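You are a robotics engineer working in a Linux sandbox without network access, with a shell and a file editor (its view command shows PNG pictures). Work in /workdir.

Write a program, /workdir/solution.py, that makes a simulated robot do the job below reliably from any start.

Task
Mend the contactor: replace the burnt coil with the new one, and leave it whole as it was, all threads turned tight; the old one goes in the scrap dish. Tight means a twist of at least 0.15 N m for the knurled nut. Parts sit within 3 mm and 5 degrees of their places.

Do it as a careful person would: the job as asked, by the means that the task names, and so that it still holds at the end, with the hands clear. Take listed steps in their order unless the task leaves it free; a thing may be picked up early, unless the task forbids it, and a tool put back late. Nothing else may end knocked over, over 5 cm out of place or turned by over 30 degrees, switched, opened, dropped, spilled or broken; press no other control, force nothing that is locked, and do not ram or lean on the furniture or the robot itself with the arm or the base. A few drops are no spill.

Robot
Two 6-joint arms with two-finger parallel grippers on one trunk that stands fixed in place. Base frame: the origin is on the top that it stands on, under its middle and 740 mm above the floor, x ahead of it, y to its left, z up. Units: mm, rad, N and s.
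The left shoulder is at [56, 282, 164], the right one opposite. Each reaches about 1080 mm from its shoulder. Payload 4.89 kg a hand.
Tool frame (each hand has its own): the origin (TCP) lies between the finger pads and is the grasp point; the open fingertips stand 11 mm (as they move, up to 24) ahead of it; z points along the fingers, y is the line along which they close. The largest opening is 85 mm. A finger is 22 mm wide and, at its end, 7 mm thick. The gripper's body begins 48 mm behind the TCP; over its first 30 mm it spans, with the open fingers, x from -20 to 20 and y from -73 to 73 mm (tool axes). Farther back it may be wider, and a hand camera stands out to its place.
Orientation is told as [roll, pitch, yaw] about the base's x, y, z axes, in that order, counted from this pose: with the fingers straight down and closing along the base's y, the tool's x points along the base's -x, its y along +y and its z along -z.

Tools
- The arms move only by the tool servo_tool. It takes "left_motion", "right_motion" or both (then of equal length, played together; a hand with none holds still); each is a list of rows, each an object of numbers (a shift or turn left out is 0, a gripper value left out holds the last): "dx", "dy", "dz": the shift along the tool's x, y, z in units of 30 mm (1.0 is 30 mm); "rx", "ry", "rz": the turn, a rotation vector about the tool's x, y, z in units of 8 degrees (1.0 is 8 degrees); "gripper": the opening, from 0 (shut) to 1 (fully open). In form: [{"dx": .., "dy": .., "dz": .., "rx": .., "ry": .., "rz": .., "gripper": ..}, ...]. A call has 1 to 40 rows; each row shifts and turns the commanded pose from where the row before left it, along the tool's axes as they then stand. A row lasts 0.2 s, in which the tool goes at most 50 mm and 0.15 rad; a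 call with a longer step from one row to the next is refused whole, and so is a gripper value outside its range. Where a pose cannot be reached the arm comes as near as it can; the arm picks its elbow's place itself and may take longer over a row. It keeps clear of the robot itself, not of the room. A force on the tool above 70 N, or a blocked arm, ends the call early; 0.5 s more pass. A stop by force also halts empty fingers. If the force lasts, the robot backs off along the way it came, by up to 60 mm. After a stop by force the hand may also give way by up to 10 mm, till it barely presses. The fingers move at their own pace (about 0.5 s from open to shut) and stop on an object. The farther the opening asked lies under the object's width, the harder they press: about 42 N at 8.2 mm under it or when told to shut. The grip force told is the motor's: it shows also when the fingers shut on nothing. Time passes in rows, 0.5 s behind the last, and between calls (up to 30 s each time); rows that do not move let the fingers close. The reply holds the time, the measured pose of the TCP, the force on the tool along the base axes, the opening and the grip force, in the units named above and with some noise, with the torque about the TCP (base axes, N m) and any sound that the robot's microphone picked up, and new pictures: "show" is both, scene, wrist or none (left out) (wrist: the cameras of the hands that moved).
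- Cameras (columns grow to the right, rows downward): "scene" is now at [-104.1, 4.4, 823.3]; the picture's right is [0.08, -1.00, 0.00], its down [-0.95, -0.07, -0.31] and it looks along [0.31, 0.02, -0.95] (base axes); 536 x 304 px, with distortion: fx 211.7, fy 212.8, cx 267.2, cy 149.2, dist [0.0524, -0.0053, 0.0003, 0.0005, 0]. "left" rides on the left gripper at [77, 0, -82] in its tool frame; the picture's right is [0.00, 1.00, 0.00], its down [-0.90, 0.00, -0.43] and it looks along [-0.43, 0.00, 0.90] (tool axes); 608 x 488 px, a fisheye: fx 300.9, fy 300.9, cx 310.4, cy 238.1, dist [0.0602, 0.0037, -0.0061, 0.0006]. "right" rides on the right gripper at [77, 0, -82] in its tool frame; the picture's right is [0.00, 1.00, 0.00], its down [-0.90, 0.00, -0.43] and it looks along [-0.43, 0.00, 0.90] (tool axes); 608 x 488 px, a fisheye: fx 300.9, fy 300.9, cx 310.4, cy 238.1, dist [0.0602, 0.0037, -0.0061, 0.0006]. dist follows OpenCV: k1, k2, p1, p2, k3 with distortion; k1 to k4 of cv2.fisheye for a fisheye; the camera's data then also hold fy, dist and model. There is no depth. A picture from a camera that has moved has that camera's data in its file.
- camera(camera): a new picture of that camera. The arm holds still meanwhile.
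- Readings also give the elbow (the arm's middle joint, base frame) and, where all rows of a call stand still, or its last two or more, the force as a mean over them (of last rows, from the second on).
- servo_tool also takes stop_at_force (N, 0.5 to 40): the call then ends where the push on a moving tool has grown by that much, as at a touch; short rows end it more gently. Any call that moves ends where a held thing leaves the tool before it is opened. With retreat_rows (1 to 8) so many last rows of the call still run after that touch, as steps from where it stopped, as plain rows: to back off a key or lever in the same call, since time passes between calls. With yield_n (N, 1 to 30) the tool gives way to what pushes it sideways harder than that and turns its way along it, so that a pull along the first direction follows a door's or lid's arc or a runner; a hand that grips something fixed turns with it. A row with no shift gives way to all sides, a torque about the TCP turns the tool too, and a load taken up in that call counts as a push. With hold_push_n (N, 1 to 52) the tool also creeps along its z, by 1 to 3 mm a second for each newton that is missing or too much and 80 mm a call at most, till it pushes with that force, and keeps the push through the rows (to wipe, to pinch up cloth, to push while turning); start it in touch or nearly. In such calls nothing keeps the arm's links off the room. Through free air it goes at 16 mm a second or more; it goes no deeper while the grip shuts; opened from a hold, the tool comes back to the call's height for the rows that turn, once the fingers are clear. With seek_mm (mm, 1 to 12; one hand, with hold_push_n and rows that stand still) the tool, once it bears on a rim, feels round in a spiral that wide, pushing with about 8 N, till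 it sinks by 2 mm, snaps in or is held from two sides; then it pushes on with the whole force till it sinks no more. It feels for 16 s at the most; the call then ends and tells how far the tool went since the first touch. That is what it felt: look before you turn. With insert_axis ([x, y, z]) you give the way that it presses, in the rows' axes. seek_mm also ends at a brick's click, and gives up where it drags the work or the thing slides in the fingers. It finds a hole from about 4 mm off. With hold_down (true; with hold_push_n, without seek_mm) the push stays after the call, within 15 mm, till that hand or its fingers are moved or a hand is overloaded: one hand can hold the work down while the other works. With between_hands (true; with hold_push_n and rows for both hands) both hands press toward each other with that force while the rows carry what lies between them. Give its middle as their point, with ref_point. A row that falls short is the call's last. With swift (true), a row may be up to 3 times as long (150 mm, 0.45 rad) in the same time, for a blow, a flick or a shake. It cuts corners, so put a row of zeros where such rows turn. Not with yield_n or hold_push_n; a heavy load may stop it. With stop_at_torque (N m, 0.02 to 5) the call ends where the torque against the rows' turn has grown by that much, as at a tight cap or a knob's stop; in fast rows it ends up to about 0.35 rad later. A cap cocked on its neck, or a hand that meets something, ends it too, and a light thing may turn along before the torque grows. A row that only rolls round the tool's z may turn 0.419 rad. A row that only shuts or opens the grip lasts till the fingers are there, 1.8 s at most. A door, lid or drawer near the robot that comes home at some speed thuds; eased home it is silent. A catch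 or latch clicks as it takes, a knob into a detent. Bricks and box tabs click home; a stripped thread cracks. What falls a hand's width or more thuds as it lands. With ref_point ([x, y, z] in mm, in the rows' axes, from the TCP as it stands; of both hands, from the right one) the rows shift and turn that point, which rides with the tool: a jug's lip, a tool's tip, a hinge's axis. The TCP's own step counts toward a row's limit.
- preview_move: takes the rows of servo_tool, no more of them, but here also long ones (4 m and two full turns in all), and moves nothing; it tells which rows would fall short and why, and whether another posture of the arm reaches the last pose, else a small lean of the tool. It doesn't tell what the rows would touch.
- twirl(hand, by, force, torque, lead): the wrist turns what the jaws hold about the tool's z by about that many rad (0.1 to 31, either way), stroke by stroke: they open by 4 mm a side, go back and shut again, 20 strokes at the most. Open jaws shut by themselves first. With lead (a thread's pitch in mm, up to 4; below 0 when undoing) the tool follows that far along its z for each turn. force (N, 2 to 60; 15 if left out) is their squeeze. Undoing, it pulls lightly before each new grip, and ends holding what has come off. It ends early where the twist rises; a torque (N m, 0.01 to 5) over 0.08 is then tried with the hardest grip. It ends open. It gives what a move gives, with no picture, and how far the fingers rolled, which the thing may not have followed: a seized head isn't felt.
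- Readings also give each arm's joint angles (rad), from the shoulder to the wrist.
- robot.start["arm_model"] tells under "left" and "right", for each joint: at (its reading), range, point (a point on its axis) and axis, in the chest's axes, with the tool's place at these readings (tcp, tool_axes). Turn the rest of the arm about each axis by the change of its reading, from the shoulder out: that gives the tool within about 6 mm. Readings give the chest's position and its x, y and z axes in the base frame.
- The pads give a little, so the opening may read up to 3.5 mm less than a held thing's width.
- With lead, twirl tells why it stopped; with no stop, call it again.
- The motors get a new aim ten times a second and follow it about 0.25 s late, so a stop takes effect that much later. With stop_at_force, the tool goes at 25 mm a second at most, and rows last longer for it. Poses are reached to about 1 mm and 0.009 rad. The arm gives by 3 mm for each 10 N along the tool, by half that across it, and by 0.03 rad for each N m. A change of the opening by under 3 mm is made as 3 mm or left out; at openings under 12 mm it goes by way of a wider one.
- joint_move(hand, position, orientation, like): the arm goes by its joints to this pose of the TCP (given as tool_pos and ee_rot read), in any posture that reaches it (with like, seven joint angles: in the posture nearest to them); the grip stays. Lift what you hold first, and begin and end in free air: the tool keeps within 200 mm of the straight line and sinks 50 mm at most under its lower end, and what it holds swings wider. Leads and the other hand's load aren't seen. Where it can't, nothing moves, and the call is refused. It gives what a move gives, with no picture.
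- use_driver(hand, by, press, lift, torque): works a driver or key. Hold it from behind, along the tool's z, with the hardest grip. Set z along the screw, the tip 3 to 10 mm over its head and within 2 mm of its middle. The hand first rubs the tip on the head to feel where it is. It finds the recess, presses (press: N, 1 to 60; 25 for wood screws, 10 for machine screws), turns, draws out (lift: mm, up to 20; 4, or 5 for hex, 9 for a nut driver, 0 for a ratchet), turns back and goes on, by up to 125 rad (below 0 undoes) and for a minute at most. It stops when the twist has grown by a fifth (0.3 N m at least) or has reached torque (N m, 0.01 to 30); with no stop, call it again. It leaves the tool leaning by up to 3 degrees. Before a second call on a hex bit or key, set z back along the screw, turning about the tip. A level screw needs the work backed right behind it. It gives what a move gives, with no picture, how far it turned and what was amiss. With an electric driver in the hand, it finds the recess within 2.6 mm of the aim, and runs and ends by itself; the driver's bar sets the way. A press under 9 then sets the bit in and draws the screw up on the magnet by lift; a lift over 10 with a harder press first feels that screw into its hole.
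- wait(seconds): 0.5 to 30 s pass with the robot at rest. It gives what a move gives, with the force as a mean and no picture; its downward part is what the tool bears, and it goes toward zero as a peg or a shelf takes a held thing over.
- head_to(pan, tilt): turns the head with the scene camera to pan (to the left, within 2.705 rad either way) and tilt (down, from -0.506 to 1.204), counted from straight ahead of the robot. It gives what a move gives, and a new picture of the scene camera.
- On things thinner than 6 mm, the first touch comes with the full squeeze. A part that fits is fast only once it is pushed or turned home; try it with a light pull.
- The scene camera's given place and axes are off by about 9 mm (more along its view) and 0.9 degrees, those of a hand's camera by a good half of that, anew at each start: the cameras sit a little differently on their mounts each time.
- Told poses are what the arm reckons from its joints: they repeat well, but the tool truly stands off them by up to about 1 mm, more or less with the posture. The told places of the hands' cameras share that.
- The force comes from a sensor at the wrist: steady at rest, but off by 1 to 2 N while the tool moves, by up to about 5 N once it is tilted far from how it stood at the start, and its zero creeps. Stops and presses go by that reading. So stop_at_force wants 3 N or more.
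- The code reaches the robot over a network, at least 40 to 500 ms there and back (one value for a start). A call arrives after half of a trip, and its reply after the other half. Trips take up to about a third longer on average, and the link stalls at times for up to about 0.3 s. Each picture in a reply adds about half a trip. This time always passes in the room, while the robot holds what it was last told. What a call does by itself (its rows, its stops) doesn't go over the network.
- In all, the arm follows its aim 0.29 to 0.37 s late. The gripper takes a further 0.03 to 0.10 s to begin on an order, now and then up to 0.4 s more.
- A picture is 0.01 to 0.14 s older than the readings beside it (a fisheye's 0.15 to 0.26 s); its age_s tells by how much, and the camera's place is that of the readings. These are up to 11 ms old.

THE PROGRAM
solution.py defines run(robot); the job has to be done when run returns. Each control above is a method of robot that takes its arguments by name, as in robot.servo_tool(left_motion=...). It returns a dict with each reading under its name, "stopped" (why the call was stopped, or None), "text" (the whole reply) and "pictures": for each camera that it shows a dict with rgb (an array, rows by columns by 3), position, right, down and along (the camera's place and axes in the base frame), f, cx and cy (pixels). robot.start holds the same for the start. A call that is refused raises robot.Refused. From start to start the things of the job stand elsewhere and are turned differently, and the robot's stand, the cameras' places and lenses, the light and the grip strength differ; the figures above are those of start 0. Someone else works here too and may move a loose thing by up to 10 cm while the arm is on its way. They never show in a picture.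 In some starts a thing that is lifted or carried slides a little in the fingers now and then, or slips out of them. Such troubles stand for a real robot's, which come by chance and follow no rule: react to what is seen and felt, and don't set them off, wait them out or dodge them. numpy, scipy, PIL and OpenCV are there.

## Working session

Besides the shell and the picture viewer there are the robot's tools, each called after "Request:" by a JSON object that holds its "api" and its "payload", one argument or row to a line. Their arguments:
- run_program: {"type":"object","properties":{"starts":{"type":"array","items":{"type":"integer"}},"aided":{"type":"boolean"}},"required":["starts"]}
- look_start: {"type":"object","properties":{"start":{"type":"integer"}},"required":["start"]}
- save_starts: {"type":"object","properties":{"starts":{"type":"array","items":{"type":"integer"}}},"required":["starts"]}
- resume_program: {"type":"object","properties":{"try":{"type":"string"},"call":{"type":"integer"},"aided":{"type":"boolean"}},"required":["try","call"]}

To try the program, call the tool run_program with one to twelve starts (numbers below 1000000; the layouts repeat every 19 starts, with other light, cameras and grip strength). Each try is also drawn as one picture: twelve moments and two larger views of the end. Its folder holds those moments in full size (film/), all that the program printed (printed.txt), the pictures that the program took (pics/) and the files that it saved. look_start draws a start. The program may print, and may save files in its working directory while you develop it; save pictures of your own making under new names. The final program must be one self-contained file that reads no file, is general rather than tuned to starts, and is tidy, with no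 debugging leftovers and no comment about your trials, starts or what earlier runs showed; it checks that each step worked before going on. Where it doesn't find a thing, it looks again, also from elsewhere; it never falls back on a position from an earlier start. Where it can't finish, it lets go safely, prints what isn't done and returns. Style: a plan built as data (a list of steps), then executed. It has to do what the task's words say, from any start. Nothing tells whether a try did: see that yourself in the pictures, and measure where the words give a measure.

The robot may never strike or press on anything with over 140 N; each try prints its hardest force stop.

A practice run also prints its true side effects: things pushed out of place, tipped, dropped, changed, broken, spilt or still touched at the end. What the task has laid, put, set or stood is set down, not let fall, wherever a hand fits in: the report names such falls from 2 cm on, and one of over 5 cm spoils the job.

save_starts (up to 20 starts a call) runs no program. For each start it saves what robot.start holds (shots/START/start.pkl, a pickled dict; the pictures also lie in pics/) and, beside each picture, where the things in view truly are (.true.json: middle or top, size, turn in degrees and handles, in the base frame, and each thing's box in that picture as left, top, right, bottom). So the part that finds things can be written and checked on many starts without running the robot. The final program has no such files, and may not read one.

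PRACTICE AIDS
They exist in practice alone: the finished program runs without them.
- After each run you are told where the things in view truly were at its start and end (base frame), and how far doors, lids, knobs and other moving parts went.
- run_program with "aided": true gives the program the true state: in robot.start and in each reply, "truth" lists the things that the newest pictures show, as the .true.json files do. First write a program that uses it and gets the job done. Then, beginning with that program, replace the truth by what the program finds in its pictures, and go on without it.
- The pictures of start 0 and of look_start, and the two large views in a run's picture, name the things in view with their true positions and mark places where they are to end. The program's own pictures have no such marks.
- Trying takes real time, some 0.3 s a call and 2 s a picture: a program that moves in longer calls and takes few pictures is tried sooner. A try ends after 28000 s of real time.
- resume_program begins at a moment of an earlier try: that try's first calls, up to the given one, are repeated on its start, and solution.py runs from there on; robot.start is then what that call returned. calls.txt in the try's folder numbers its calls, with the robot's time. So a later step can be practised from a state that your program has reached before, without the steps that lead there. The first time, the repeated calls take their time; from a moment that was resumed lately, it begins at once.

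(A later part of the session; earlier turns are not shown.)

```bash
cd /workdir && cat src/30_arm.py src/40_bench.py
```

```text
# ---------------------------------------------------------------- the arm

def rod_distance(points, start, end):
    """For each pose, how far its points are from the line between its start and end."""
    points, along = points - start[:, None], (end - start)[:, None]
    share = np.clip((points * along).sum(-1) / (along ** 2).sum(-1), 0, 1)
    return np.linalg.norm(points - share[..., None] * along, axis=-1)


def rows_between(start, end, shift, swing):
    """The rows of servo_tool that lead straight from one pose to another."""
    rows = []
    for before, after in pairwise([start, *between(start, end, shift, swing)]):
        axes = tool_axes(before)
        change = np.r_[axes.T @ (after - before)[:3] / 30,
                       Rotation.from_matrix(axes.T @ tool_axes(after)).as_rotvec() / np.radians(8)]
        rows.append({key: float(value) for key, value in zip(('dx', 'dy', 'dz', 'rx', 'ry', 'rz'), change)
                     if abs(value) > 1e-9})
    return rows


class Hand:
    """One arm with its gripper: keeps track of the commanded pose and moves in straight lines."""

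    def __init__(self, robot, side):
        self.robot, self.side = robot, side
        self.inward = -1 if side == 'left' else 1
        model = robot.start['arm_model'][side]
        joints = np.array(model['point'])
        self.hub = np.r_[joints[0, :2], robot.start['chest position'][2]]
        self.length = np.sqrt(np.linalg.norm(joints[5] - model['tcp']) ** 2 - 100 ** 2)
        self.offset = abs((joints[5] - joints[0]) @ model['axis'][1])
        self.part = self.hold = None
        self.reply = robot.start
        self.aim = self.pose

    def reading(self, name):
        return np.array(self.reply[f'{self.side}_{name}'], float)

    @property
    def width(self):
        return float(self.reading('width'))

    @property
    def place(self):
        axes = Rotation.from_euler('xyz', self.reading('ee_rot')).as_matrix() @ TOOL_DOWN
        return frame(self.reading('tool_pos'), axes)

    @property
    def pose(self):
        angles, (_, pitch, yaw) = self.reading('joint angles'), self.reading('ee_rot')
        wound = self.inward * (angles[0] - angles[6])
        return np.r_[self.reading('tool_pos'), wound + wrap(yaw - wound), pitch]

    def posture(self, poses):
        """The arm at these poses: its joints' places, its heading, and its slack to the limits."""
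        poses = np.atleast_2d(poses)
        along = tool_axes(poses)[:, :, 2]
        wrist = poses[:, :3] - self.length * along
        out = (wrist - self.hub)[:, :2]
        radius = np.maximum(np.hypot(*out.T), self.offset + 1)
        heading = np.arctan2(out[:, 1], out[:, 0]) - self.inward * np.arcsin(self.offset / radius)
        ahead = np.c_[np.cos(heading), np.sin(heading), 0 * heading]
        across = self.inward * np.cross(UP, ahead)
        bend = wrist - 100 * self.inward * unit(np.cross(along, across))
        reach = np.c_[((bend - self.hub) * ahead).sum(1), bend[:, 2] - self.hub[2]]
        span = np.hypot(*reach.T)
        lift = np.arctan2(reach[:, 1], reach[:, 0]) + np.arccos(
            np.clip((425 ** 2 + span ** 2 - 392 ** 2) / (2 * 425 * span), -1, 1))
        elbow = self.hub + 425 * (np.cos(lift)[:, None] * ahead + np.sin(lift)[:, None] * UP)
        slack = np.minimum.reduce([span - 122, 790 - span, (2.9 - lift) * 200,
                                   (WRIST_TURN - np.abs(poses[:, 3] - heading)) * 1000 + 30])
        return dict(across=across, elbow=elbow, bend=bend, wrist=wrist, heading=heading, slack=slack)

    def shoulder(self):
        """The arm's foot, shoulder and upper arm as they stand."""
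        arm = self.posture(self.aim)
        across, elbow = arm['across'][0], arm['elbow'][0]
        return [drum('any', self.hub[:2], 78, (0, 230)),
                bar(self.hub, self.hub + 150 * across, (64, 64), UP, round=True, beyond=60),
                bar(self.hub + 138 * across, elbow + 138 * across, (58, 58), across, round=True, beyond=60)]

    def clearance(self, poses, width, obstacles, load=()):
        """For each pose, the least gap between the arm (with a load) and itself or an obstacle."""
        poses = np.atleast_2d(poses)
        arm = self.posture(poses)
        across, elbow, bend, wrist = (arm[name] for name in ('across', 'elbow', 'bend', 'wrist'))
        skin = np.vstack([gripper_points(round(width)), np.reshape(load, (-1, 3))])
        skin = poses[:, None, :3] + skin @ tool_axes(poses).transpose(0, 2, 1)
        end, hub = bend - self.offset * across, self.hub + 0 * across
        forearm = np.stack([end + share * (elbow - end) for share in (0, 0.2, 0.4, 0.6)]
                           + [end - 15 * across, bend - 65 * across, bend, (bend + wrist) / 2, wrist], 1)
        own = np.minimum.reduce([rod_distance(skin[:, ::3], hub * [1, 1, 0], hub) - 84,
                                 rod_distance(skin[:, ::3], hub, hub + 160 * across) - 72,
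                                 rod_distance(skin[:, ::3], hub + 138 * across, elbow + 138 * across) - 60])
        return np.minimum.reduce([arm['slack'], own.min(1), gaps(obstacles, skin).min(1),
                                  gaps(obstacles, forearm, 80.0).min(1) - 48])

    def wound(self, pose):
        """The same pose with its yaw brought into the wrist's range."""
        pose = np.array(pose, float)
        heading = self.posture(pose)['heading'][0]
        pose[3] = heading + wrap(pose[3] - heading)
        return pose

    def reaches(self, stops, leading=0):
        """Asks the robot whether the arm can pass through these poses; so many leading ones do not count."""
        legs = [rows_between(start, end, 200, 0.8) for start, end in pairwise([self.aim, *stops])]
        try:
            text = self.robot.preview_move(**{f'{self.side}_motion': sum(legs, [])})['text']
        except self.robot.Refused:
            return False
        short = re.findall(r'\d+', ''.join(re.findall(r'fall short: ([^(]*)', text)))
        return all(int(row) <= sum(map(len, legs[:leading])) for row in short)

    def rows_to(self, pose, step=45.0):
        """Rows that lead straight from the commanded pose to this one, which they make the commanded one."""
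        start, self.aim = self.aim, np.asarray(pose, float)
        rolls = np.allclose(np.delete(self.aim - start, 3), 0) and abs(start[4]) < 1e-9
        return rows_between(start, self.aim, step, 0.41 if rolls and not self.part else 0.14)

    def play(self, rows, **options):
        """Runs the rows; returns why they were stopped, or None."""
        for first in range(0, len(rows), 40):
            self.reply = self.robot.servo_tool(**{f'{self.side}_motion': rows[first:first + 40]}, **options)
            stopped = self.reply['stopped']
            if stopped and 'left the tool' in stopped:
                raise Failure(stopped)
            if stopped:
                return stopped
        return None

    def follow(self, poses, step=45.0, width=None):
        """Moves through free air along these poses and checks that the tool has arrived."""
        rows = [row for pose in poses for row in self.rows_to(pose, step) + [{}]]
        if width is not None:
            rows[0]['gripper'] = float(width / FULL_OPEN)
        stopped = self.play(rows + [{}])
        miss = self.pose - self.aim
        if stopped or np.linalg.norm(miss[:3]) > 5 or np.abs(miss[3:]).max() > 0.06:
            raise Failure(f'the arm did not get to {np.round(self.aim, 1)} ({stopped})')

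    def reset(self):
        """Makes the commanded pose known again after a call that changed it by itself."""
        self.aim = self.pose
        self.aim[4] *= abs(self.aim[4]) > 0.05
        try:
            self.reply = self.robot.joint_move(hand=self.side, position=self.aim[:3].tolist(),
                                               orientation=[0, float(self.aim[4]), float(wrap(self.aim[3]))],
                                               like=self.reading('joint angles').tolist())
        except self.robot.Refused:
            pass

    def settle(self, pose):
        """Comes to a pose exactly, in short steps from above that each take out the last one's error."""
        for height, trust in ((4.0, 0.0), (2.0, 0.6), (0.0, 0.3)):
            goal = raised(pose, height)
            self.follow([goal], step=20)
            self.aim = goal + trust * (self.pose - goal) * [1, 1, 1, 0, 0]

    def feel_to(self, height, force=4.0, step=4.0):
        """Moves straight up or down to a height and stops at a touch; tells whether there was one."""
        if not self.play(self.rows_to(raised(self.aim, height - self.aim[2]), step), stop_at_force=force):
            return False
        self.aim = raised(self.aim, self.pose[2] - height)
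        return True

    def lower(self, expected, lowest, force=4.0, step=4.0):
        """Goes down till it touches something; a touch well above the expected height is felt for twice."""
        last = np.inf
        while self.feel_to(lowest, force, step) and expected + 3 < self.pose[2] < last - 2:
            last = self.pose[2]
        return self.pose[2] - expected

    def grip(self, width):
        self.play([{'gripper': float(min(width / FULL_OPEN, 1))}])

# ---------------------------------------------------------------- what is known of the bench

@dataclass(eq=False)
class Thing:
    """A thing on the bench. Its doubt tells by how much its place may be wrong."""
    name: str
    model: Model
    crisp: float                # the share of its edges that a good picture shows at the least
    place: np.ndarray = None
    doubt: float = np.inf

    @property
    def middle(self):
        return carry(self.place, self.model.middle)

    @property
    def points(self):
        return carry(self.place, self.model.hull)

    def bulk(self, place):
        model = self.model
        return Solid('any', place @ frame(model.middle), model.size / 2, round=model.round)


@dataclass(eq=False, kw_only=True)
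class Part(Thing):
    seat: tuple                 # its place in the contactor
    entry: float                # the height of its foot where it begins to engage
    grip: float                 # the height of the TCP above its foot in the straight grip
    pinch: float                # the height of the middle of the faces that the pads press on
    face: float                 # how far those faces reach round their middle
    slides: tuple               # how far it may slide up and down in the fingers and still be fitted
    spot: np.ndarray = None     # the pose of the tool at the place that is kept free for it

    @property
    def straight_hold(self):
        return frame([0, 0, self.grip], TOOL_DOWN)


def make_parts():
    nut = dict(entry=100, grip=26.5, pinch=13.3, face=1, slides=(-4.5, 4))
    coil = dict(seat=(0, 0, 16), entry=42, grip=33, pinch=14, face=12, slides=(-2, 9))
    return [Part('near nut', NUT, 0.2, seat=(*STUDS[0], 86), **nut),
            Part('far nut', NUT, 0.2, seat=(*STUDS[1], 86), **nut),
            Part('cover', COVER, 0.35, seat=(0, 0, 24), entry=100, grip=47, pinch=31, face=26, slides=(-5, 20)),
            Part('armature', ARMATURE, 0.16, seat=(0, 0, 38), entry=46, grip=33, pinch=30, face=5, slides=(-8, 12)),
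            Part('burnt coil', BURNT_COIL, 0.15, **coil), Part('new coil', NEW_COIL, 0.16, **coil)]


def shift_between(model, place, other):
    """How far the model's corners move from one place to the other."""
    corners = np.array([[0, 0, 0], [0, 0, model.high[2]]]) if model.round else model.hull
    return np.linalg.norm(carry(place, corners) - carry(other, corners), axis=1).max()


class Bench:
    """The things, where they are, and how pictures tell that."""
    DISH_FLOOR, THREAD = 4.0, 5.0

    def __init__(self):
        self.mat = Mat()
        self.base, self.dish = Thing('contactor', BASE, 0.3), Thing('scrap dish', DISH, 0.12)
        self.leaflet = Thing('leaflet', LEAFLET, 0.05)
        self.parts = {part.name: part for part in make_parts()}

    def scenery(self, without=None):
        """The solids that pictures should show."""
        solids = [solid for thing in (self.base, self.dish, *self.parts.values())
                  if thing is not without and not thing.doubt for solid in thing.model.at(thing.place)]
        if self.leaflet is not without and not self.leaflet.doubt:
            solids += [replace(solid, material='any') for solid in LEAFLET.at(self.leaflet.place)[:2]]
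        return solids

    def obstacles(self, without=None):
        """The solids to keep away from."""
        solids = [solid.grown(margin) for thing, margin in ((self.base, 0), (self.dish, 0), (self.leaflet, 8))
                  if not thing.doubt for solid in thing.model.at(thing.place) if solid.half.min() > 1]
        return solids + CAMERA_STAND + [part.bulk(part.place).grown(part.doubt) for part in self.parts.values()
                                        if part is not without and part.doubt < np.inf]

    def seat(self, part):
        return self.base.place @ frame(part.seat)

    def seated(self, part):
        """Whether a part sits in its seat; a nut may be anywhere on its thread."""
        offset = np.linalg.inv(self.seat(part)) @ part.place
        if part.model.round:
            return np.hypot(*offset[:2, 3]) < 2.2 and offset[2, 3] < self.THREAD + 2.5 and tilt_of(offset) < 0.15
        turned = wrap(yaw_of(offset), 2 * PI if part.model.mark else PI)
        return np.linalg.norm(offset[:3, 3]) < 2.4 and abs(turned) < 0.07 and tilt_of(offset) < 0.07

    def on_contactor(self, part):
        return gaps(BASE.at(self.base.place)[:1], np.vstack([part.points, part.middle]) * [1, 1, 0]).min() < 1

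    def in_dish(self, part):
        inside = np.abs(carry(np.linalg.inv(self.dish.place), part.points)[:, :2]) < DISH.high[:2]
        return inside.all() and part.points[:, 2].min() < self.DISH_FLOOR + 4

    def evidence(self, thing, views, model=None):
        border = None if thing is self.leaflet else self.mat.border
        return [Evidence(view, model or thing.model, self.scenery(thing), border) for view in views]

    def sight(self, thing, evidence, places, spread, axes=np.eye(3)):
        return sight([one.view for one in evidence], evidence, places, spread, self.scenery(thing),
                     None if thing is self.leaflet else self.mat.border, axes)

    def accept(self, thing, views, sighting, expected=False):
        """Takes a sighting for true if it is clear; less will do where it only confirms what was expected."""
        ease = 0.6 if expected else 1.0
        good = sighting.colours > 0.3 * ease and sighting.edges > thing.crisp * ease
        if good:
            thing.place = mark_in_front(views, thing.model, sighting.place, self.scenery(thing))
        thing.doubt = 0.0 if good else np.inf
        return good

    def locate(self, thing, views, reach=12.0):
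        """Measures a thing that should lie near its known place; tells whether it is there."""
        model, evidence, known = thing.model, self.evidence(thing, views), thing.place
        if model.round and self.seated(thing):
            seats = nudged(self.seat(thing), model, np.outer(np.arange(-1, 16, 0.5), np.eye(6)[2]), np.eye(3))
            places, spread = seats[[np.argmax(evidence[0].score(seats, 1500, 0))]], [0.35, 0.35, 2, 0, 0, 0]
        else:
            step, turns = reach / 3, np.arange(-2, 3) * 0.12
            changes = [[x, y, 0, 0, 0, angle] for x, y, _ in square_of_points([0, 0], reach, step, 0) for angle in turns]
            places = climb(evidence, nudged(known, model, np.array(changes), np.eye(3)),
                           np.array([step / 2, step / 2, 0, 0, 0, 0.06]), count=8)
            places, spread = [known, *places[:2]], [2, 2, 0, 0, 0, 0.05]
        best = self.sight(thing, evidence, places, spread)[0]
        return self.accept(thing, views, best, shift_between(model, known, best.place) < 2.5)

    def scan(self, thing, views, middle, reach, ups=(UP,), turns=None, model=None):
        """Sightings of a thing anywhere round a point, the best first."""
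        model = model or thing.model
        step = np.clip(model.radius / 4, 7, 25)
        turns = np.arange(0, 2 * PI, 2 * step / model.radius) if turns is None else turns
        places = model.laid(lying_places(model, square_of_points(middle, reach, step, 0), ups, turns), 0)
        if len(ups) > 1:
            places = np.vstack([places, lying_places(
                model, square_of_points(self.base.place[:2, 3], 70, step, np.arange(25, 130, 18)), ups, turns)])
        evidence = self.evidence(thing, views, model)
        places = climb(evidence, places, np.array([step / 2, step / 2, 0, 0, 0, step / model.radius]))
        return self.sight(thing, evidence, places[:4], [3, 3, 0, 0, 0, 0.05])

    def examine(self, part, views):
        """Makes out from several sides how a part lies; tells whether it could."""
        model, evidence, middle = part.model, self.evidence(part, views), part.middle
        turns, sightings = np.arange(12) * PI / 6, []
        floor = self.DISH_FLOOR * (gaps(DISH.at(self.dish.place), middle * [1, 1, 0]) < 1)
        for up in model.rests:
            places = model.laid(lying_places(model, square_of_points(middle, 30, 6, 0), [up], turns), floor)
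            places = climb(evidence, places, np.array([3, 3, 0, 0, 0, 0.15]), count=8)
            sightings += self.sight(part, evidence, places[:2], [2, 2, 0, 0, 0, 0.05])
        if np.linalg.norm((middle - self.base.place[:3, 3])[:2]) < 90:
            seats = [self.seat(part) @ frame(rise * UP) for rise in (np.arange(0, 6, 2.5) if model.round else [0])]
            sightings += self.sight(part, evidence, seats, [0.7, 0.7, 2 * model.round, 0, 0, 0.02])
        best = max(sightings, key=lambda sighting: sighting.score)
        free = self.sight_freely(part, evidence, middle)
        return self.accept(part, views, free if free.score > best.score + 0.12 else best)

    def sight_freely(self, part, evidence, middle):
        """The best sighting of a part that may lean or hang in any way."""
        model = part.model
        heights = np.arange(8, max(middle[2], 60) + 70, 9)
        places = lying_places(model, square_of_points(middle, 36, 9, heights), DIRECTIONS[5::22], [0, 1, 2])
        middle = carry(climb(evidence, places, np.array([4, 4, 4, 0.4, 0.4, 0.4]), count=10)[0], model.middle)
        places = lying_places(model, square_of_points(middle, 5, 5, middle[2] + np.array([-5, 0, 5])),
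                              DIRECTIONS, np.arange(1 if model.round else 12) * PI / 6)
        places = climb(evidence, places, np.array([2.5, 2.5, 2.5, 0.14, 0.14, 0.14]), count=60)
        return self.sight(part, evidence, places[:10], [2, 2, 2, 0.08, 0.08, 0.08])[0]

    def measure_held(self, part, view, axes):
        """Measures a part in the fingers, along which it may have slid; tells whether it is seen there."""
        model, evidence, known = part.model, self.evidence(part, [view]), part.place
        still = self.sight(part, evidence, [known], [0.7, 0.5, 0.5, 0.005, 0.015, 0.015], axes)[0]
        slides = nudged(known, model, np.outer(np.arange(-14, 36), np.eye(6)[2]), axes)
        slid = self.sight(part, evidence, slides[[np.argmax(evidence[0].score(slides, 1500, 0))]],
                          [0.8, 0.5, 2, 0.01, 0.04, 0.015], axes)[0]
        best = slid if slid.score > still.score + 0.04 else still
        seen = best.colours > 0 and best.edges > part.crisp * 0.9
        if seen:
            part.place = mark_in_front([view], model, best.place, self.scenery(part))
        return seen
```

```bash
cd /workdir && cat src/50_planner.py
```

```text
# ---------------------------------------------------------------- planning

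def best_first(options, gap_of, least, enough):
    """Of (merit, option) pairs, the options that leave a gap, the best first; wider gaps count up to enough."""
    waiting = []
    for merit, option in sorted(options, key=lambda pair: -pair[0]):
        while waiting and waiting[-1][0] >= merit + enough:
            yield waiting.pop()[1]
        gap = gap_of(option)
        if gap >= least:
            insort(waiting, (merit + min(gap, enough), option), key=lambda pair: pair[0])
    yield from (option for _, option in reversed(waiting))


def lowest(points, pitch):
    """The height of the lowest of these points of the tool frame, counted from the TCP."""
    return (points @ tool_axes([0, 0, 0, 0, pitch])[2]).min()


@dataclass
class Grasp:
    pose: np.ndarray
    opening: float
    width: float
    hold: np.ndarray
    swing: float = 0.0          # the change of pitch that stands the part up, or brings it nearer to that
    straight: bool = False      # whether the part can go into its seat in this grip


class Planner:
    """Finds clear ways, viewpoints, grasps and free places."""
    HOVER = 36.0
    PITCHES = (0, 0.3, -0.3, 0.55, -0.55, 0.75, -0.75, 0.95, 1.1)

    def __init__(self, hand, idle, bench):
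        self.hand, self.idle, self.bench = hand, idle, bench
        self.chance = np.random.default_rng(0)
        self.failed = []

    def obstacles(self, without=None):
        return self.bench.obstacles(without or self.hand.part) + [solid.grown(15) for solid in self.idle.shoulder()]

    def load(self):
        """Points round the held part, in the tool frame."""
        part = self.hand.part
        if not part:
            return ()
        points = np.vstack([part.model.hull, part.model.skin[0][:150]])
        return carry(self.hand.hold, points + part.doubt * unit(points - part.model.middle))

    def in_reach(self, *poses):
        """Whether the robot itself holds these poses, which lie near each other, to be in reach."""
        aim, first = self.hand.aim, poses[0]
        lead = [np.r_[aim[:2], 350, aim[3:]], np.array([300, 0, 350, np.clip(first[3], -3, 1.5), 0]), raised(first, 120)]
        return self.hand.reaches([*lead, first + [0, 0, 1, 0, 0], *poses], len(lead) + 1)

    def first_in_reach(self, options, poses_of, what):
        for _, option in zip(range(25), options):
            if self.in_reach(*poses_of(option)):
                return option
        raise Failure(f'there is no {what}')

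    def detours(self, first, last):
        """Stops to try between two poses at one height, the plainest first."""
        yield []
        base = self.bench.base
        if self.hand.part:
            for side, end in product(SIGNS, (first, last)):
                yield [np.r_[carry(base.place, side * np.array([44, 72, 0]))[:2], end[2:]]]
        yield [np.r_[first[:3], last[3:]]]
        yield [np.r_[last[:3], first[3:]]]
        for count in (1, 2) * 8:
            stops = first + np.sort(self.chance.random((count, 5)), 0) * (last - first)
            stops[:, :2] += self.chance.normal(0, 70, (count, 2))
            stops[:, 4] *= self.chance.integers(2)
            yield list(stops)

    def way_to(self, goal, width):
        """The stops of the lowest clear way that leads up, across and down to a pose."""
        hand, obstacles, load = self.hand, self.obstacles() + [TABLE], self.load()
        start, goal = hand.aim, np.asarray(goal, float)

        def gap(*stops):
            poses = np.vstack([stops[0]] + [between(a, b, 10, 0.1) for a, b in pairwise(stops)])
            return hand.clearance(poses, width, obstacles, load).min()
        ends = [min(gap(end), 4) - 1 for end in (start, goal)]
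        for least, rise in product((6, 2) if hand.part else (12, 4), (0, 15, 30, 45, 60, 85, 120, 170, 240)):
            first, last = (np.r_[end[:2], max(start[2], goal[2]) + rise, end[3:]] for end in (start, goal))
            if min(gap(first), gap(last)) < least or gap(start, first) < ends[0] or gap(last, goal) < ends[1]:
                continue
            for detour in self.detours(first, last):
                way = [first, *detour, last, goal]
                way = [stop for before, stop in pairwise([start, *way]) if not np.allclose(before, stop)] or [goal]
                if gap(first, *detour, last) >= least and hand.reaches(way):
                    return way
        raise Failure(f'there is no clear way to {np.round(goal, 1)}')

    def visible(self, pose, thing):
        """The share of a thing that the camera should see from a pose."""
        eye = carry(tool_frame(pose), CAMERA_AT)
        ways = thing.middle + 0.45 * thing.model.radius * DIRECTIONS[:60:2] - eye
        depth = cast(self.bench.scenery(thing) + CAMERA_STAND, eye, unit(ways))[0]
        return np.mean(depth > np.linalg.norm(ways, axis=1) - 8)

    def viewpoint(self, thing, others=(), distance=150.0):
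        """A pose from which to look at a thing, from another side than from the other poses."""
        hand, obstacles, options = self.hand, self.obstacles() + [TABLE], []
        for yaw, pitch, more in product(np.arange(12) * PI / 6, (0, 0.35, -0.25), (0, 45, 100, 170)):
            axes = tool_axes([0, 0, 0, yaw, pitch])
            eye = thing.middle - (distance + thing.model.radius + more) * axes @ CAMERA_ALONG
            pose = hand.wound(np.r_[eye - axes @ CAMERA_AT, yaw, pitch])
            novelty = min([np.linalg.norm((tool_axes(other) - axes) @ CAMERA_ALONG) for other in others] + [0.7])
            options.append((80 * self.visible(pose, thing) + 70 * novelty - 0.15 * more - 10 * abs(pitch)
                            - 2 * abs(pose[3] - hand.aim[3]), pose))
        return self.first_in_reach(
            best_first(options, lambda pose: hand.clearance(pose, FULL_OPEN, obstacles)[0], 13, 15),
            lambda pose: [pose], f'place from which to see the {thing.name}')

    def closing_lines(self, part):
        """Lines along which the fingers may close: (merit, line, the part's axis along it or None)."""
        axes = part.place[:3, :3]
        around = [np.array([np.cos(angle), np.sin(angle), 0]) for angle in np.arange(12) * PI / 6]
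        if part.model.round and abs(axes[2, 2]) > 0.98:
            return [(0, line, 1) for line in around]
        own = [(unit(np.cross(axes[:, 2], UP)), 1)] if part.model.round else zip(axes.T, range(3))
        return [(2 * (axis == 1) - 20 * abs(line[2]), sign * line, axis) for line, axis in own for sign in SIGNS
                if abs(line[2]) < 0.6] + [(-30, line, None) for line in around]

    def swings(self, part, place, yaw, axis):
        """Changes of pitch after a grasp, as (merit, swing): they stand the part up or lay it on its side."""
        if axis not in (0, 1):
            return [(0, 0.0)]
        up = turn(-yaw) @ place[:3, 2]
        upright = -np.arctan2(up[0], up[2])
        swings = [(50, upright * (abs(upright) > 0.03)), (0, 0.0)]
        for merit, side in ((30, 1.3), (20, PI / 2)) if part.model.round else ((30, PI / 2),):
            swings += [(merit, wrap(upright + sign * side)) for sign in SIGNS if abs(upright) > side + 0.5]
        return swings

    def grasp_options(self, part):
        """All ways to take a part, as (merit, grasp)."""
        model, options = part.model, []
        for merit, line, axis in self.closing_lines(part):
            yaw, level = np.arctan2(-line[0], line[1]), unit(line * [1, 1, 0])
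            pinch = carry(part.place, part.pinch * UP if axis == 1 else model.middle)
            aligned = frame(pinch, Rotation.align_vectors([level], [line])[0].as_matrix()) @ frame(-pinch) @ part.place
            width, spread = np.ptp(carry(aligned, model.hull) @ level), (part.points - pinch) @ level
            pinch = pinch + (spread.min() + spread.max()) / 2 * level
            swings, tip = self.swings(part, aligned, yaw, axis), fingertip(width)
            for spare in (16, 9):
                opening = min(np.ptp(spread) + spare, FULL_OPEN)
                if opening < np.ptp(spread) + 4:
                    continue
                if axis == 1 and tilt_of(part.place) < 0.06 and (model.round or line @ part.place[:3, 1] > 0):
                    pose = self.hand.wound(np.r_[part.place[:3, 3] + part.grip * UP, yaw, 0])
                    hold = np.linalg.inv(tool_frame(pose)) @ part.place
                    options.append((100 + 0.2 * spare - abs(pose[3]), Grasp(pose, opening, width, hold, straight=True)))
                for pitch in self.PITCHES:
                    axes = tool_axes([0, 0, 0, yaw, pitch])
                    wound = self.hand.wound(np.r_[pinch, yaw, pitch])[3]
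                    for overlap, aside in product((24, 16, 10, 6), (0, 6, -6) if pitch else (0,)):
                        pose = np.r_[pinch - axes @ [aside, 0, tip + part.face - overlap], wound, pitch]
                        hold = np.linalg.inv(frame(pose[:3], axes)) @ aligned
                        options += [(merit + gain + 0.2 * spare + 0.6 * overlap - 0.3 * abs(aside) - 0.5 * abs(wound)
                                     - 4 * (pitch ** 2 + (pitch + swing) ** 2), Grasp(pose, opening, width, hold, swing))
                                    for gain, swing in swings if -0.83 < pitch + swing < 1.17]
        return options

    def grasp(self, part, stand_up=True):
        """The best way to take a part; grasps that have failed before come last."""
        hand, obstacles = self.hand, self.obstacles(part)
        around = obstacles + [solid for solid in part.model.at(part.place) if solid.half.min() > 0.5]

        def gap_of(grasp):
            shut, pitch = gripper_points(round(grasp.width)), grasp.pose[4]
            if grasp.pose[2] + lowest(shut, pitch) < 1.5:
                return -1
            if grasp.swing and lowest(shut, pitch + grasp.swing) < lowest(
                    carry(grasp.hold, part.model.hull), pitch + grasp.swing):
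                return -1
            gap = hand.clearance(grasp.pose, grasp.opening, around)[0]
            if gap > 0:
                above = [raised(grasp.pose, by) for by in (10, 22, 35, 50, 70)]
                gap = min(gap, hand.clearance(above, grasp.opening, around).min(),
                          hand.clearance(grasp.pose, grasp.width, obstacles)[0])
            return gap

        def tries(grasp):
            return sum(np.linalg.norm((grasp.pose - pose) * [1, 1, 1, 40, 40]) < 8 for pose in self.failed)
        options = [(merit - 35 * tries(grasp), grasp) for merit, grasp in self.grasp_options(part)
                   if stand_up or abs(grasp.swing) < 0.5]
        return self.first_in_reach(best_first(options, gap_of, 1.5, 9), lambda grasp: [grasp.pose],
                                   f'room for the fingers round the {part.name}')

    def free_spot(self, part, hold, pitch, near):
        """A pose of the tool that sets a part down on the mat, where it can be taken up again."""
        hand, bench, model = self.hand, self.bench, part.model
        lying = tool_frame([0, 0, 0, 0, pitch]) @ hold
        points, upright = carry(lying, model.hull), tilt_of(lying) < 0.25
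        foot = np.r_[carry(lying, model.middle)[:2], points[:, 2].min()]
        radius = np.hypot(*(points - foot)[:, :2].T).max()
        obstacles = self.obstacles(part) + [other.bulk(tool_frame(other.spot) @ other.straight_hold)
                                            for other in bench.parts.values() if other.spot is not None]
        spots = square_of_points(near, 320, 16, 0)
        patch = (radius + 12) * DIRECTIONS[::3] * [1, 1, 0]
        room = gaps(obstacles, spots + 3 * UP, 150.0) - radius
        usable = (room > 16) & bench.mat.covers(spots[:, None] + patch).all(1)
        aligned = 0.0 if model.round or not upright else yaw_of(bench.base.place) - yaw_of(lying)
        merits = np.minimum(room, 55) - 0.15 * np.linalg.norm((spots - near)[:, :2], axis=1)
        options = [(merit - (12 if upright else 1) * abs(angle), (spot, aligned + angle))
                   for merit, spot in zip(merits[usable], spots[usable]) for angle in np.arange(-3, 5) * PI / 4]

        def poses_of(option):
            spot, yaw = option
            pose = hand.wound(np.r_[spot - turn(yaw) @ foot, yaw, pitch])
            if upright:
                return [pose, hand.wound(np.r_[spot + part.grip * UP, yaw + (not model.round) * yaw_of(lying), 0])]
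            return [pose] + [np.r_[spot + 30 * UP, pose[3], lean] for lean in (-0.75, 0, 1.0)]

        def gap_of(option):
            poses = poses_of(option)
            return hand.clearance(poses + [raised(pose, 60) for pose in poses], 2 * radius + 6, obstacles).min()
        return poses_of(self.first_in_reach(best_first(options, gap_of, 7, 28), poses_of,
                                            f'free place for the {part.name}'))[0]

    def dish_spot(self):
        """A pose of the tool that sets the held part down in the middle of the dish."""
        hand, dish, options = self.hand, self.bench.dish, []
        for yaw, pitch in product(np.arange(12) * PI / 6, [hand.aim[4], 0.3, -0.3, 0.55, -0.55]):
            place = tool_frame([0, 0, 0, yaw + hand.aim[3], pitch]) @ hand.hold
            foot = np.r_[carry(place, hand.part.model.middle)[:2], carry(place, hand.part.model.hull)[:, 2].min()]
            pose = hand.wound(np.r_[dish.place[:3, 3] + Bench.DISH_FLOOR * UP - foot, yaw + hand.aim[3], pitch])
            options.append((-abs(pose[3] - hand.aim[3]) - 80 * abs(pitch - hand.aim[4]), pose))
        obstacles = self.obstacles()
        return self.first_in_reach(
            best_first(options, lambda pose: hand.clearance([raised(pose, 12), raised(pose, 50)], hand.width + 12,
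                                                            obstacles).min(), 4, 15),
            lambda pose: [pose], 'way into the dish')

    def stroke_range(self, pose):
        """The yaws between which the hand can turn freely at a nut."""
        hand = self.hand
        poses = np.tile(pose, (60, 1))
        poses[:, 3] = hand.posture(pose)['heading'][0] + np.linspace(-WRIST_TURN, WRIST_TURN, 60)
        others = [solid for solid in self.obstacles() if np.hypot(*(solid.place[:2, 3] - pose[:2])) > 45]
        for least in (12, 22):
            runs, count = ndimage.label(hand.clearance(poses, 38, others) > least)
            free = poses[runs == 1 + np.argmax(np.bincount(runs)[1:])] if count else []
            if len(free) > 8 and self.in_reach(free[0], free[-1]):
                return free[0, 3], free[-1, 3]
        raise Failure('there is no room to turn the nut')
```

```bash
cd /workdir && cat src/60_job.py
```

```text
# ---------------------------------------------------------------- the job

SURVEY_POSES = [(260, 150, 350, 0, 0.2), (260, -40, 350, 0, 0.2), (280, -220, 370, 0, 0.2), (330, 260, 380, 0, 0),
                (240, 40, 380, -1.6, 0), (240, 40, 380, 1.4, 0)]
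CALIBRATION_POSES = [(0, -35, 150, 0, 0), (0, 35, 150, 0, 0), (0, 0, 135, 1.3, 0), (10, 0, 190, 0, 0.35),
                     (0, 0, 135, -1.3, 0), (0, 0, 135, -2.6, 0), (0, 0, 130, 0, 0)]
BENCH_MIDDLE = np.array([250.0, 0.0])
NUDGES = [(0, 0), (0, 0), (0.9, 0), (-0.9, 0), (0, 0.9), (0, -0.9), (1.7, 0), (-1.7, 0)]
THREAD_PITCH = 0.8
TIGHTENING_TORQUE = 0.25
ATTEMPTS = 10


class Job:
    def __init__(self, robot):
        self.robot = robot
        self.hand, self.idle, self.bench = Hand(robot, 'left'), Hand(robot, 'right'), Bench()
        self.planner = Planner(self.hand, self.idle, self.bench)
        self.mount = np.zeros(6)
        self.overviews = []

    # ---- moving and looking

    def travel(self, goal, width=None):
        hand = self.hand
        hand.follow(self.planner.way_to(goal, max(hand.width, width or 0)), width=width)

    def look(self):
        hand = self.hand
        if hand.part:
            hand.part.place = hand.place @ hand.hold
        robot_solids = [solid.at(hand.place) for solid in gripper_solids(hand.width)]
        return View(self.robot.camera(camera=hand.side)['pictures'][hand.side], self.mount,
                    robot_solids + CAMERA_STAND + hand.shoulder() + self.idle.shoulder())

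    def look_from(self, pose):
        self.travel(pose, FULL_OPEN)
        view = self.look()
        self.bench.mat.add(view)
        return view

    def spot_on_mat(self, thing, **options):
        """Looks over the bench, from more and more places, till a thing that stands upright is seen."""
        for count in range(max(len(self.overviews), 2), len(SURVEY_POSES) + 1):
            self.overviews += [self.look_from(pose) for pose in SURVEY_POSES[len(self.overviews):count]]
            best = self.bench.scan(thing, self.overviews, BENCH_MIDDLE, 350, **options)[0]
            if best.colours * count > 0.4 and best.edges > 0.06:
                thing.place, thing.doubt = best.place, 0.0
                return
        self.overviews = []
        raise Failure(f'the {thing.name} is not to be seen')

    def examine(self, part, place):
        """Looks from three sides at the place where a part may lie; tells whether it is there."""
        part.place, part.doubt, poses, views = place, 20.0, [], []
        for _ in range(3):
            poses.append(self.planner.viewpoint(part, poses))
            views.append(self.look_from(poses[-1]))
        return self.bench.examine(part, views)

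    def find(self, part):
        """Searches for a part whose place is not known: round where it was last, then everywhere."""
        if not part.doubt:
            return
        bench, last = self.bench, part.model.laid(part.place, 0)
        part.place, part.doubt = last, np.inf
        for pose in [self.planner.viewpoint(part, distance=300.0), *SURVEY_POSES]:
            view = self.look_from(pose)
            below = view.eye - view.place[:3, 2] * view.eye[2] / view.place[2, 2]
            sightings = bench.scan(part, [view], below, 260, part.model.rests)
            places = [sighting.place for sighting in sightings[:1] if sighting.colours > 0.15]
            if any(self.examine(part, place) for place in places + [bench.seat(part)] * (pose is SURVEY_POSES[0])):
                return
        part.place = last
        raise Failure(f'the {part.name} is not to be seen')

    # ---- handling

    def rise(self, part):
        """Goes straight up till the fingertips are clear of a part."""
        hand = self.hand
        tips = hand.aim[2] + lowest(gripper_points(round(hand.width)), hand.aim[4])
        hand.follow([raised(hand.aim, max(part.points[:, 2].max() + 20 - tips, 5))], step=20)

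    def take(self, part, stand_up=True):
        """Takes a part where it is seen to lie, and returns the grasp."""
        hand, bench, planner = self.hand, self.bench, self.planner
        for _ in range(6):
            examined = bool(part.doubt)
            self.find(part)
            grasp, planned = planner.grasp(part, stand_up), part.place
            tips = grasp.pose[2] + lowest(gripper_points(round(grasp.opening)), grasp.pose[4])
            above = raised(grasp.pose, part.points[:, 2].max() + 18 - tips)
            self.travel(above, grasp.opening)
            if planner.visible(above, part) > 0.7:
                bench.locate(part, [self.look()])
            elif not examined:
                part.doubt = np.inf
            if not part.doubt and shift_between(part.model, planned, part.place) < 3:
                break
        else:
            raise Failure(f'the {part.name} does not stay in sight')
        turned = 0 if part.model.round else yaw_of(part.place @ np.linalg.inv(planned))
        pose = grasp.pose + np.r_[(part.middle - carry(planned, part.model.middle))[:2], 0, turned, 0]
        hand.settle(raised(pose, above[2] - pose[2] - 10))
        planner.failed.append(grasp.pose)
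        if hand.lower(pose[2], pose[2], step=8) > 3:
            raise Failure(f'the fingers met something at the {part.name}')
        hand.grip(0)
        if abs(hand.width - grasp.width + 0.5) > 3.5 if grasp.straight else hand.width < 10:
            raise Failure(f'the fingers did not close on the {part.name}')
        hand.part, part.doubt = part, 0.0 if grasp.straight else 8.0
        hand.hold = np.linalg.inv(hand.place) @ part.place if grasp.straight else grasp.hold
        hand.hold[1, 3] *= not grasp.straight
        self.lift()
        planner.failed.pop()
        return grasp

    def check_hold(self):
        """Checks that the part is still in the fingers, and how; returns how far it has slid."""
        hand = self.hand
        part, before = hand.part, hand.hold
        if hand.width < 8:
            raise Failure(f'the {part.name} has slipped out')
        if part.doubt:
            return 0.0
        if not self.bench.measure_held(part, self.look(), hand.place[:3, :3]):
            part.doubt = 15.0
            return part.doubt
        hand.hold = np.linalg.inv(hand.place) @ part.place
        return shift_between(part.model, before, hand.hold)

    def height_for(self, floor, pitch):
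        """The height of the TCP at which the held part stands on a floor."""
        return floor - lowest(carry(self.hand.hold, self.hand.part.model.hull), pitch)

    def lift(self):
        """Draws the held part straight up till it is clear of what it stood on or in."""
        hand, part = self.hand, self.hand.part
        part.place = hand.place @ hand.hold
        clear = Planner.HOVER if not self.bench.on_contactor(part) else 112 if part.doubt else part.entry + 10
        for _ in range(3):
            start, height = hand.aim[2], self.height_for(clear, hand.aim[4])
            if start > height - 2:
                return
            if hand.feel_to(height, force=25, step=10):
                hand.lower(start, start)
                self.release()
                raise Failure(f'the {part.name} is caught')
            self.check_hold()

    def carry(self, goal_of, firmly=False):
        """Carries the held part to a pose that depends on how it is held, and watches it on the way."""
        hand = self.hand
        for _ in range(4):
            if firmly and not self.held_firmly():
                raise Failure(f'the {hand.part.name} has slid in the fingers')
            way = self.planner.way_to(goal_of(), hand.width)
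            stops = [stop for start, end in pairwise([hand.aim, *way]) for stop in between(start, end, 160, 9)]
            for stop in stops:
                hand.follow([stop], step=25)
                if self.check_hold() > 2:
                    break
            else:
                return
        raise Failure(f'the {hand.part.name} keeps sliding in the fingers')

    def held_firmly(self):
        """Whether the held part is known to hang straight and deep enough to be fitted."""
        hand, part = self.hand, self.hand.part
        offset = np.linalg.inv(part.straight_hold) @ hand.hold
        return (not part.doubt and part.slides[0] < -offset[2, 3] < part.slides[1] and tilt_of(offset) < 0.06
                and (part.model.round or abs(yaw_of(offset)) < 0.1))

    def release(self):
        hand = self.hand
        part, hand.part = hand.part, None
        part.place = hand.place @ hand.hold
        hand.grip(hand.width + 12)
        self.rise(part)
        return part

    def set_down(self, pose, floor=0.0):
        """Sets the held part down by touch, lets go of it and looks at how it lies."""
        hand, part, pitch = self.hand, self.hand.part, pose[4]
        self.carry(lambda: np.r_[pose[:2], self.height_for(Planner.HOVER + part.doubt, pitch), pose[3:]])
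        expected = self.height_for(floor, pitch)
        tips_down = floor + 1.5 - lowest(gripper_points(round(hand.width)), pitch)
        early = hand.lower(expected, max(expected - 5 - 3 * part.doubt, tips_down), step=3)
        if early > 6 and not part.doubt and self.check_hold() < 4:
            self.bench.mat.block(pose[:2], 50)
            raise Failure(f'something lies where the {part.name} was to go')
        self.release()
        rests = part.model.rests @ part.place[:3, :3].T
        level = Rotation.align_vectors([UP], [rests[np.argmax(rests[:, 2])]])[0].as_matrix()
        part.place = part.model.laid(frame(part.middle, level) @ frame(-part.middle) @ part.place, floor)
        if part.doubt or not self.bench.locate(part, [self.look()]):
            part.doubt = np.inf

    def put_aside(self, swing=0.0):
        """Sets the held part down on a free place, turned by a swing of the hand."""
        hand, part = self.hand, self.hand.part
        spot, part.spot = part.spot, None
        if spot is None or part.doubt:
            spot = self.planner.free_spot(part, hand.hold, hand.aim[4] + swing, hand.aim[:3])
        self.set_down(spot)

    def pose_for(self, place):
        """The pose of the tool that brings the held part to a place."""
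        hand = self.hand
        yaw = yaw_of(place) - (0 if hand.part.model.round else yaw_of(frame([0, 0, 0], TOOL_DOWN) @ hand.hold))
        pose = hand.wound(np.r_[place[:3, 3], yaw, 0])
        pose[:3] -= tool_axes(pose) @ hand.hold[:3, 3]
        return pose

    def insert(self, part):
        """Lowers the held part into its seat by touch; where it lands on a rim, it aims anew."""
        hand, bench = self.hand, self.bench
        seat = bench.seat(part)
        sunk = Bench.THREAD * part.model.round
        for nudge in NUDGES:
            def goal(foot):
                return self.pose_for(seat @ frame([*nudge, foot - part.seat[2]]))
            self.carry(lambda: goal(part.entry + 9), firmly=True)
            hand.settle(goal(part.entry + 3))
            expected = goal(part.seat[2] + sunk)[2]
            if hand.lower(expected, expected - 4, force=5, step=3) < 2.5:
                break
            self.check_hold()
            if not part.doubt and part.place[2, 3] < part.seat[2] + sunk + 2:
                break
            self.lift()
        else:
            raise Failure(f'the {part.name} does not go in')
        self.release()
        part.place = seat @ frame(sunk * UP)
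        bench.locate(part, [self.look()])

    def straddle(self, nut, end):
        """Brings the open fingers round a nut on its stud; returns the yaws between which they can turn."""
        hand = self.hand
        stroke = self.planner.stroke_range(np.r_[nut.place[:3, 3] + nut.grip * UP, 0, 0])
        self.travel(np.r_[nut.place[:3, 3] + (nut.grip + 28) * UP, stroke[end], 0], 38)
        if not self.bench.locate(nut, [self.look()]) or not self.bench.seated(nut):
            raise Failure(f'the {nut.name} is not on its stud')
        pose = np.r_[nut.place[:3, 3] + nut.grip * UP, stroke[end], 0]
        hand.settle(raised(pose, 16))
        if hand.lower(pose[2], pose[2], step=8) > 3:
            raise Failure(f'the fingers met something at the {nut.name}')
        return stroke

    def spin(self, rise, low, high):
        """Turns a nut by strokes so that it rises or sinks by so much; ends gripping it."""
        hand, total = self.hand, rise / THREAD_PITCH * 2 * PI
        count = int(np.ceil(abs(total) / (high - low)))
        for _ in range(count):
            begin = (low + high - total / count) / 2
            rows = [{'gripper': 34 / FULL_OPEN}, *hand.rows_to(np.r_[hand.aim[:3], begin, 0]), {}, {'gripper': 0.0},
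                    *hand.rows_to(raised(hand.aim, rise / count)),
                    *hand.rows_to(np.r_[hand.aim[:3], begin + total / count, 0]), {}]
            if hand.play(rows) or hand.width < 18:
                raise Failure('the nut does not turn freely in the fingers')

    def recover(self, part):
        """Gets the hand empty and clear after something has gone wrong."""
        hand = self.hand
        hand.reset()
        if hand.part and hand.width > 8:
            self.check_hold()
            self.lift()
            self.put_aside()
            return
        if hand.part:
            hand.part.place, hand.part = hand.place @ hand.hold, None
        if 8 < hand.width and hand.reading('finger_force') > 10:
            hand.grip(hand.width + 12)
        if part:
            part.doubt = np.inf
        hand.feel_to(hand.aim[2] + 30, force=25, step=10)

    # ---- the steps

    def clear_view(self, _):
        """Raises both hands and takes the idle one out of the way."""
        idle = self.idle
        for hand in (idle, self.hand):
            hand.follow([np.r_[hand.aim[:2], 390, 0, 0]])
        idle.follow([np.r_[idle.hub[:2] + [350, -330 * idle.inward], 390, 0, 0]])
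        self.hand.follow([SURVEY_POSES[0]])
        self.hand.reset()

    def calibrate(self, _):
        """Finds the contactor, and measures it and the camera's mount together from several sides."""
        bench, base, views = self.bench, self.bench.base, []
        self.mount[:] = 0
        built_in = [part for name, part in bench.parts.items() if name != 'new coil']
        for thing in (base, *built_in):
            thing.doubt = np.inf
        self.spot_on_mat(bench.leaflet, turns=np.arange(-3, 4) * 0.12)
        self.spot_on_mat(base, model=WHOLE)
        for pose in CALIBRATION_POSES:
            try:
                views.append(self.look_from(pose + np.r_[base.place[:2, 3], 0, 0, 0]))
            except Failure:
                self.hand.reset()
        for reaches in ((24, 16, 10, 6, 3), (3, 2, 2)):
            place, found = fit_edges(views, WHOLE, base.place, [10, 10, 0, 0, 0, 0.1], [], None, reaches, self.mount)
            base.place = mark_in_front(views, WHOLE, place, [])
        if len(views) < 4 or found < base.crisp:
            raise Failure('the contactor is not seen clearly')
        for part in built_in:
            part.place, part.doubt = bench.seat(part), 0.0

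    def survey(self, _):
        """Finds the other things, and keeps places free for the parts that come off."""
        bench = self.bench
        self.spot_on_mat(bench.leaflet, turns=np.arange(-3, 4) * 0.12)
        self.spot_on_mat(bench.dish)
        self.spot_on_mat(bench.parts['new coil'])
        for part in (bench.parts[name] for name in ('cover', 'armature', 'near nut', 'far nut')):
            part.spot = None
            part.spot = self.planner.free_spot(part, part.straight_hold, 0.0, part.middle)

    def unscrew(self, nut):
        hand, bench = self.hand, self.bench
        self.find(nut)
        if bench.seated(nut):
            stroke = self.straddle(nut, 0)
            left = max(nut.seat[2] + Bench.THREAD - nut.place[2, 3], 0)
            for rise in (left + 0.3, 0.5, 0.7, 1.5):
                self.spin(rise, *stroke)
                gripping = hand.aim
                if not hand.feel_to(gripping[2] + 5, step=1.5):
                    break
                hand.follow([gripping])
            else:
                raise Failure(f'the {nut.name} does not come off')
            hand.part, hand.hold = nut, nut.straight_hold
            self.lift()
            self.put_aside()
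        self.remove(nut)

    def remove(self, part):
        for _ in range(4):
            self.find(part)
            if not self.bench.on_contactor(part):
                return
            self.put_aside(self.take(part).swing)
        raise Failure(f'the {part.name} is still on the contactor')

    def scrap(self, part):
        hand, bench, dish = self.hand, self.bench, self.bench.dish
        if dish.doubt:
            self.overviews = []
            self.spot_on_mat(dish)
        self.find(part)
        if bench.in_dish(part):
            return
        self.take(part, stand_up=False)
        pose, known = self.planner.dish_spot(), dish.place
        self.carry(lambda: np.r_[pose[:2], self.height_for(Planner.HOVER + part.doubt, pose[4]), pose[3:]])
        if not bench.locate(dish, [self.look()], reach=24):
            raise Failure('the dish is not where it was')
        self.set_down(pose + np.r_[(dish.place - known)[:2, 3], 0, 0, 0], Bench.DISH_FLOOR)
        self.find(part)
        if not bench.in_dish(part):
            raise Failure(f'the {part.name} is not in the dish')

    def fit(self, part):
        for _ in range(10):
            self.find(part)
            if self.bench.seated(part):
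                return
            grasp = self.take(part)
            if self.held_firmly():
                self.insert(part)
            else:
                self.put_aside(grasp.swing)
        raise Failure(f'the {part.name} is not in its seat')

    def screw_on(self, nut):
        hand, bench = self.hand, self.bench
        self.fit(nut)
        low, high = self.straddle(nut, 1)
        self.spin(-np.clip(nut.place[2, 3] - nut.seat[2] - 0.9, 0, 4.1), low, high)
        hand.grip(34)
        hand.follow([np.r_[hand.aim[:3], min(high, (low + high) / 2 + 1.6), 0]])
        for _ in range(4):
            hand.reply = self.robot.twirl(hand=hand.side, by=12.0, force=15, torque=TIGHTENING_TORQUE, lead=THREAD_PITCH)
            if hand.reply['stopped']:
                break
        tight = 'torque asked for' in (hand.reply['stopped'] or '')
        hand.reset()
        self.rise(nut)
        if not bench.locate(nut, [self.look()]) or nut.place[2, 3] > nut.seat[2] + 1.5 or not tight:
            raise Failure(f'the {nut.name} is not tight')

    def withdraw(self, _):
        """Takes the hand up and away from the work."""
        self.travel(raised(self.hand.aim, max(250 - self.hand.aim[2], 0)))

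    # ---- running the plan

    def do(self, step):
        """Does a step; whenever it goes wrong, it gets the hand clear and begins the step anew."""
        part = self.bench.parts.get(step.part)
        for attempt in range(ATTEMPTS):
            try:
                if attempt:
                    self.recover(part)
                return step.action(self, part)
            except (Failure, self.robot.Refused) as failure:
                trouble = failure
        raise Failure(str(trouble))

    def give_up(self):
        """Sets down what the hand holds and takes the hand away."""
        for action in (self.recover, self.recover, self.withdraw):
            try:
                action(None)
            except (Failure, self.robot.Refused):
                pass


@dataclass
class Step:
    action: callable
    part: str
    words: str


PLAN = [
    Step(Job.clear_view, None, 'raise the hands'),
    Step(Job.calibrate, None, 'find the contactor'),
    Step(Job.survey, None, 'find the dish and the new coil'),
    Step(Job.unscrew, 'near nut', 'take the near nut off'),
    Step(Job.unscrew, 'far nut', 'take the far nut off'),
    Step(Job.remove, 'cover', 'take the cover off'),
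    Step(Job.remove, 'armature', 'take the armature out'),
    Step(Job.scrap, 'burnt coil', 'put the burnt coil in the dish'),
    Step(Job.fit, 'new coil', 'put the new coil in'),
    Step(Job.fit, 'armature', 'put the armature back'),
    Step(Job.fit, 'cover', 'put the cover back'),
    Step(Job.screw_on, 'near nut', 'screw the near nut tight'),
    Step(Job.screw_on, 'far nut', 'screw the far nut tight'),
    Step(Job.withdraw, None, 'take the hand away'),
]


def run(robot):
    job = Job(robot)
    for number, step in enumerate(PLAN):
        try:
            job.do(step)
        except Failure as failure:
            job.give_up()
            print(f'Stopped: {failure}. Not done: {"; ".join(left.words for left in PLAN[number:])}.')
            return
    print('The contactor is mended.')
```

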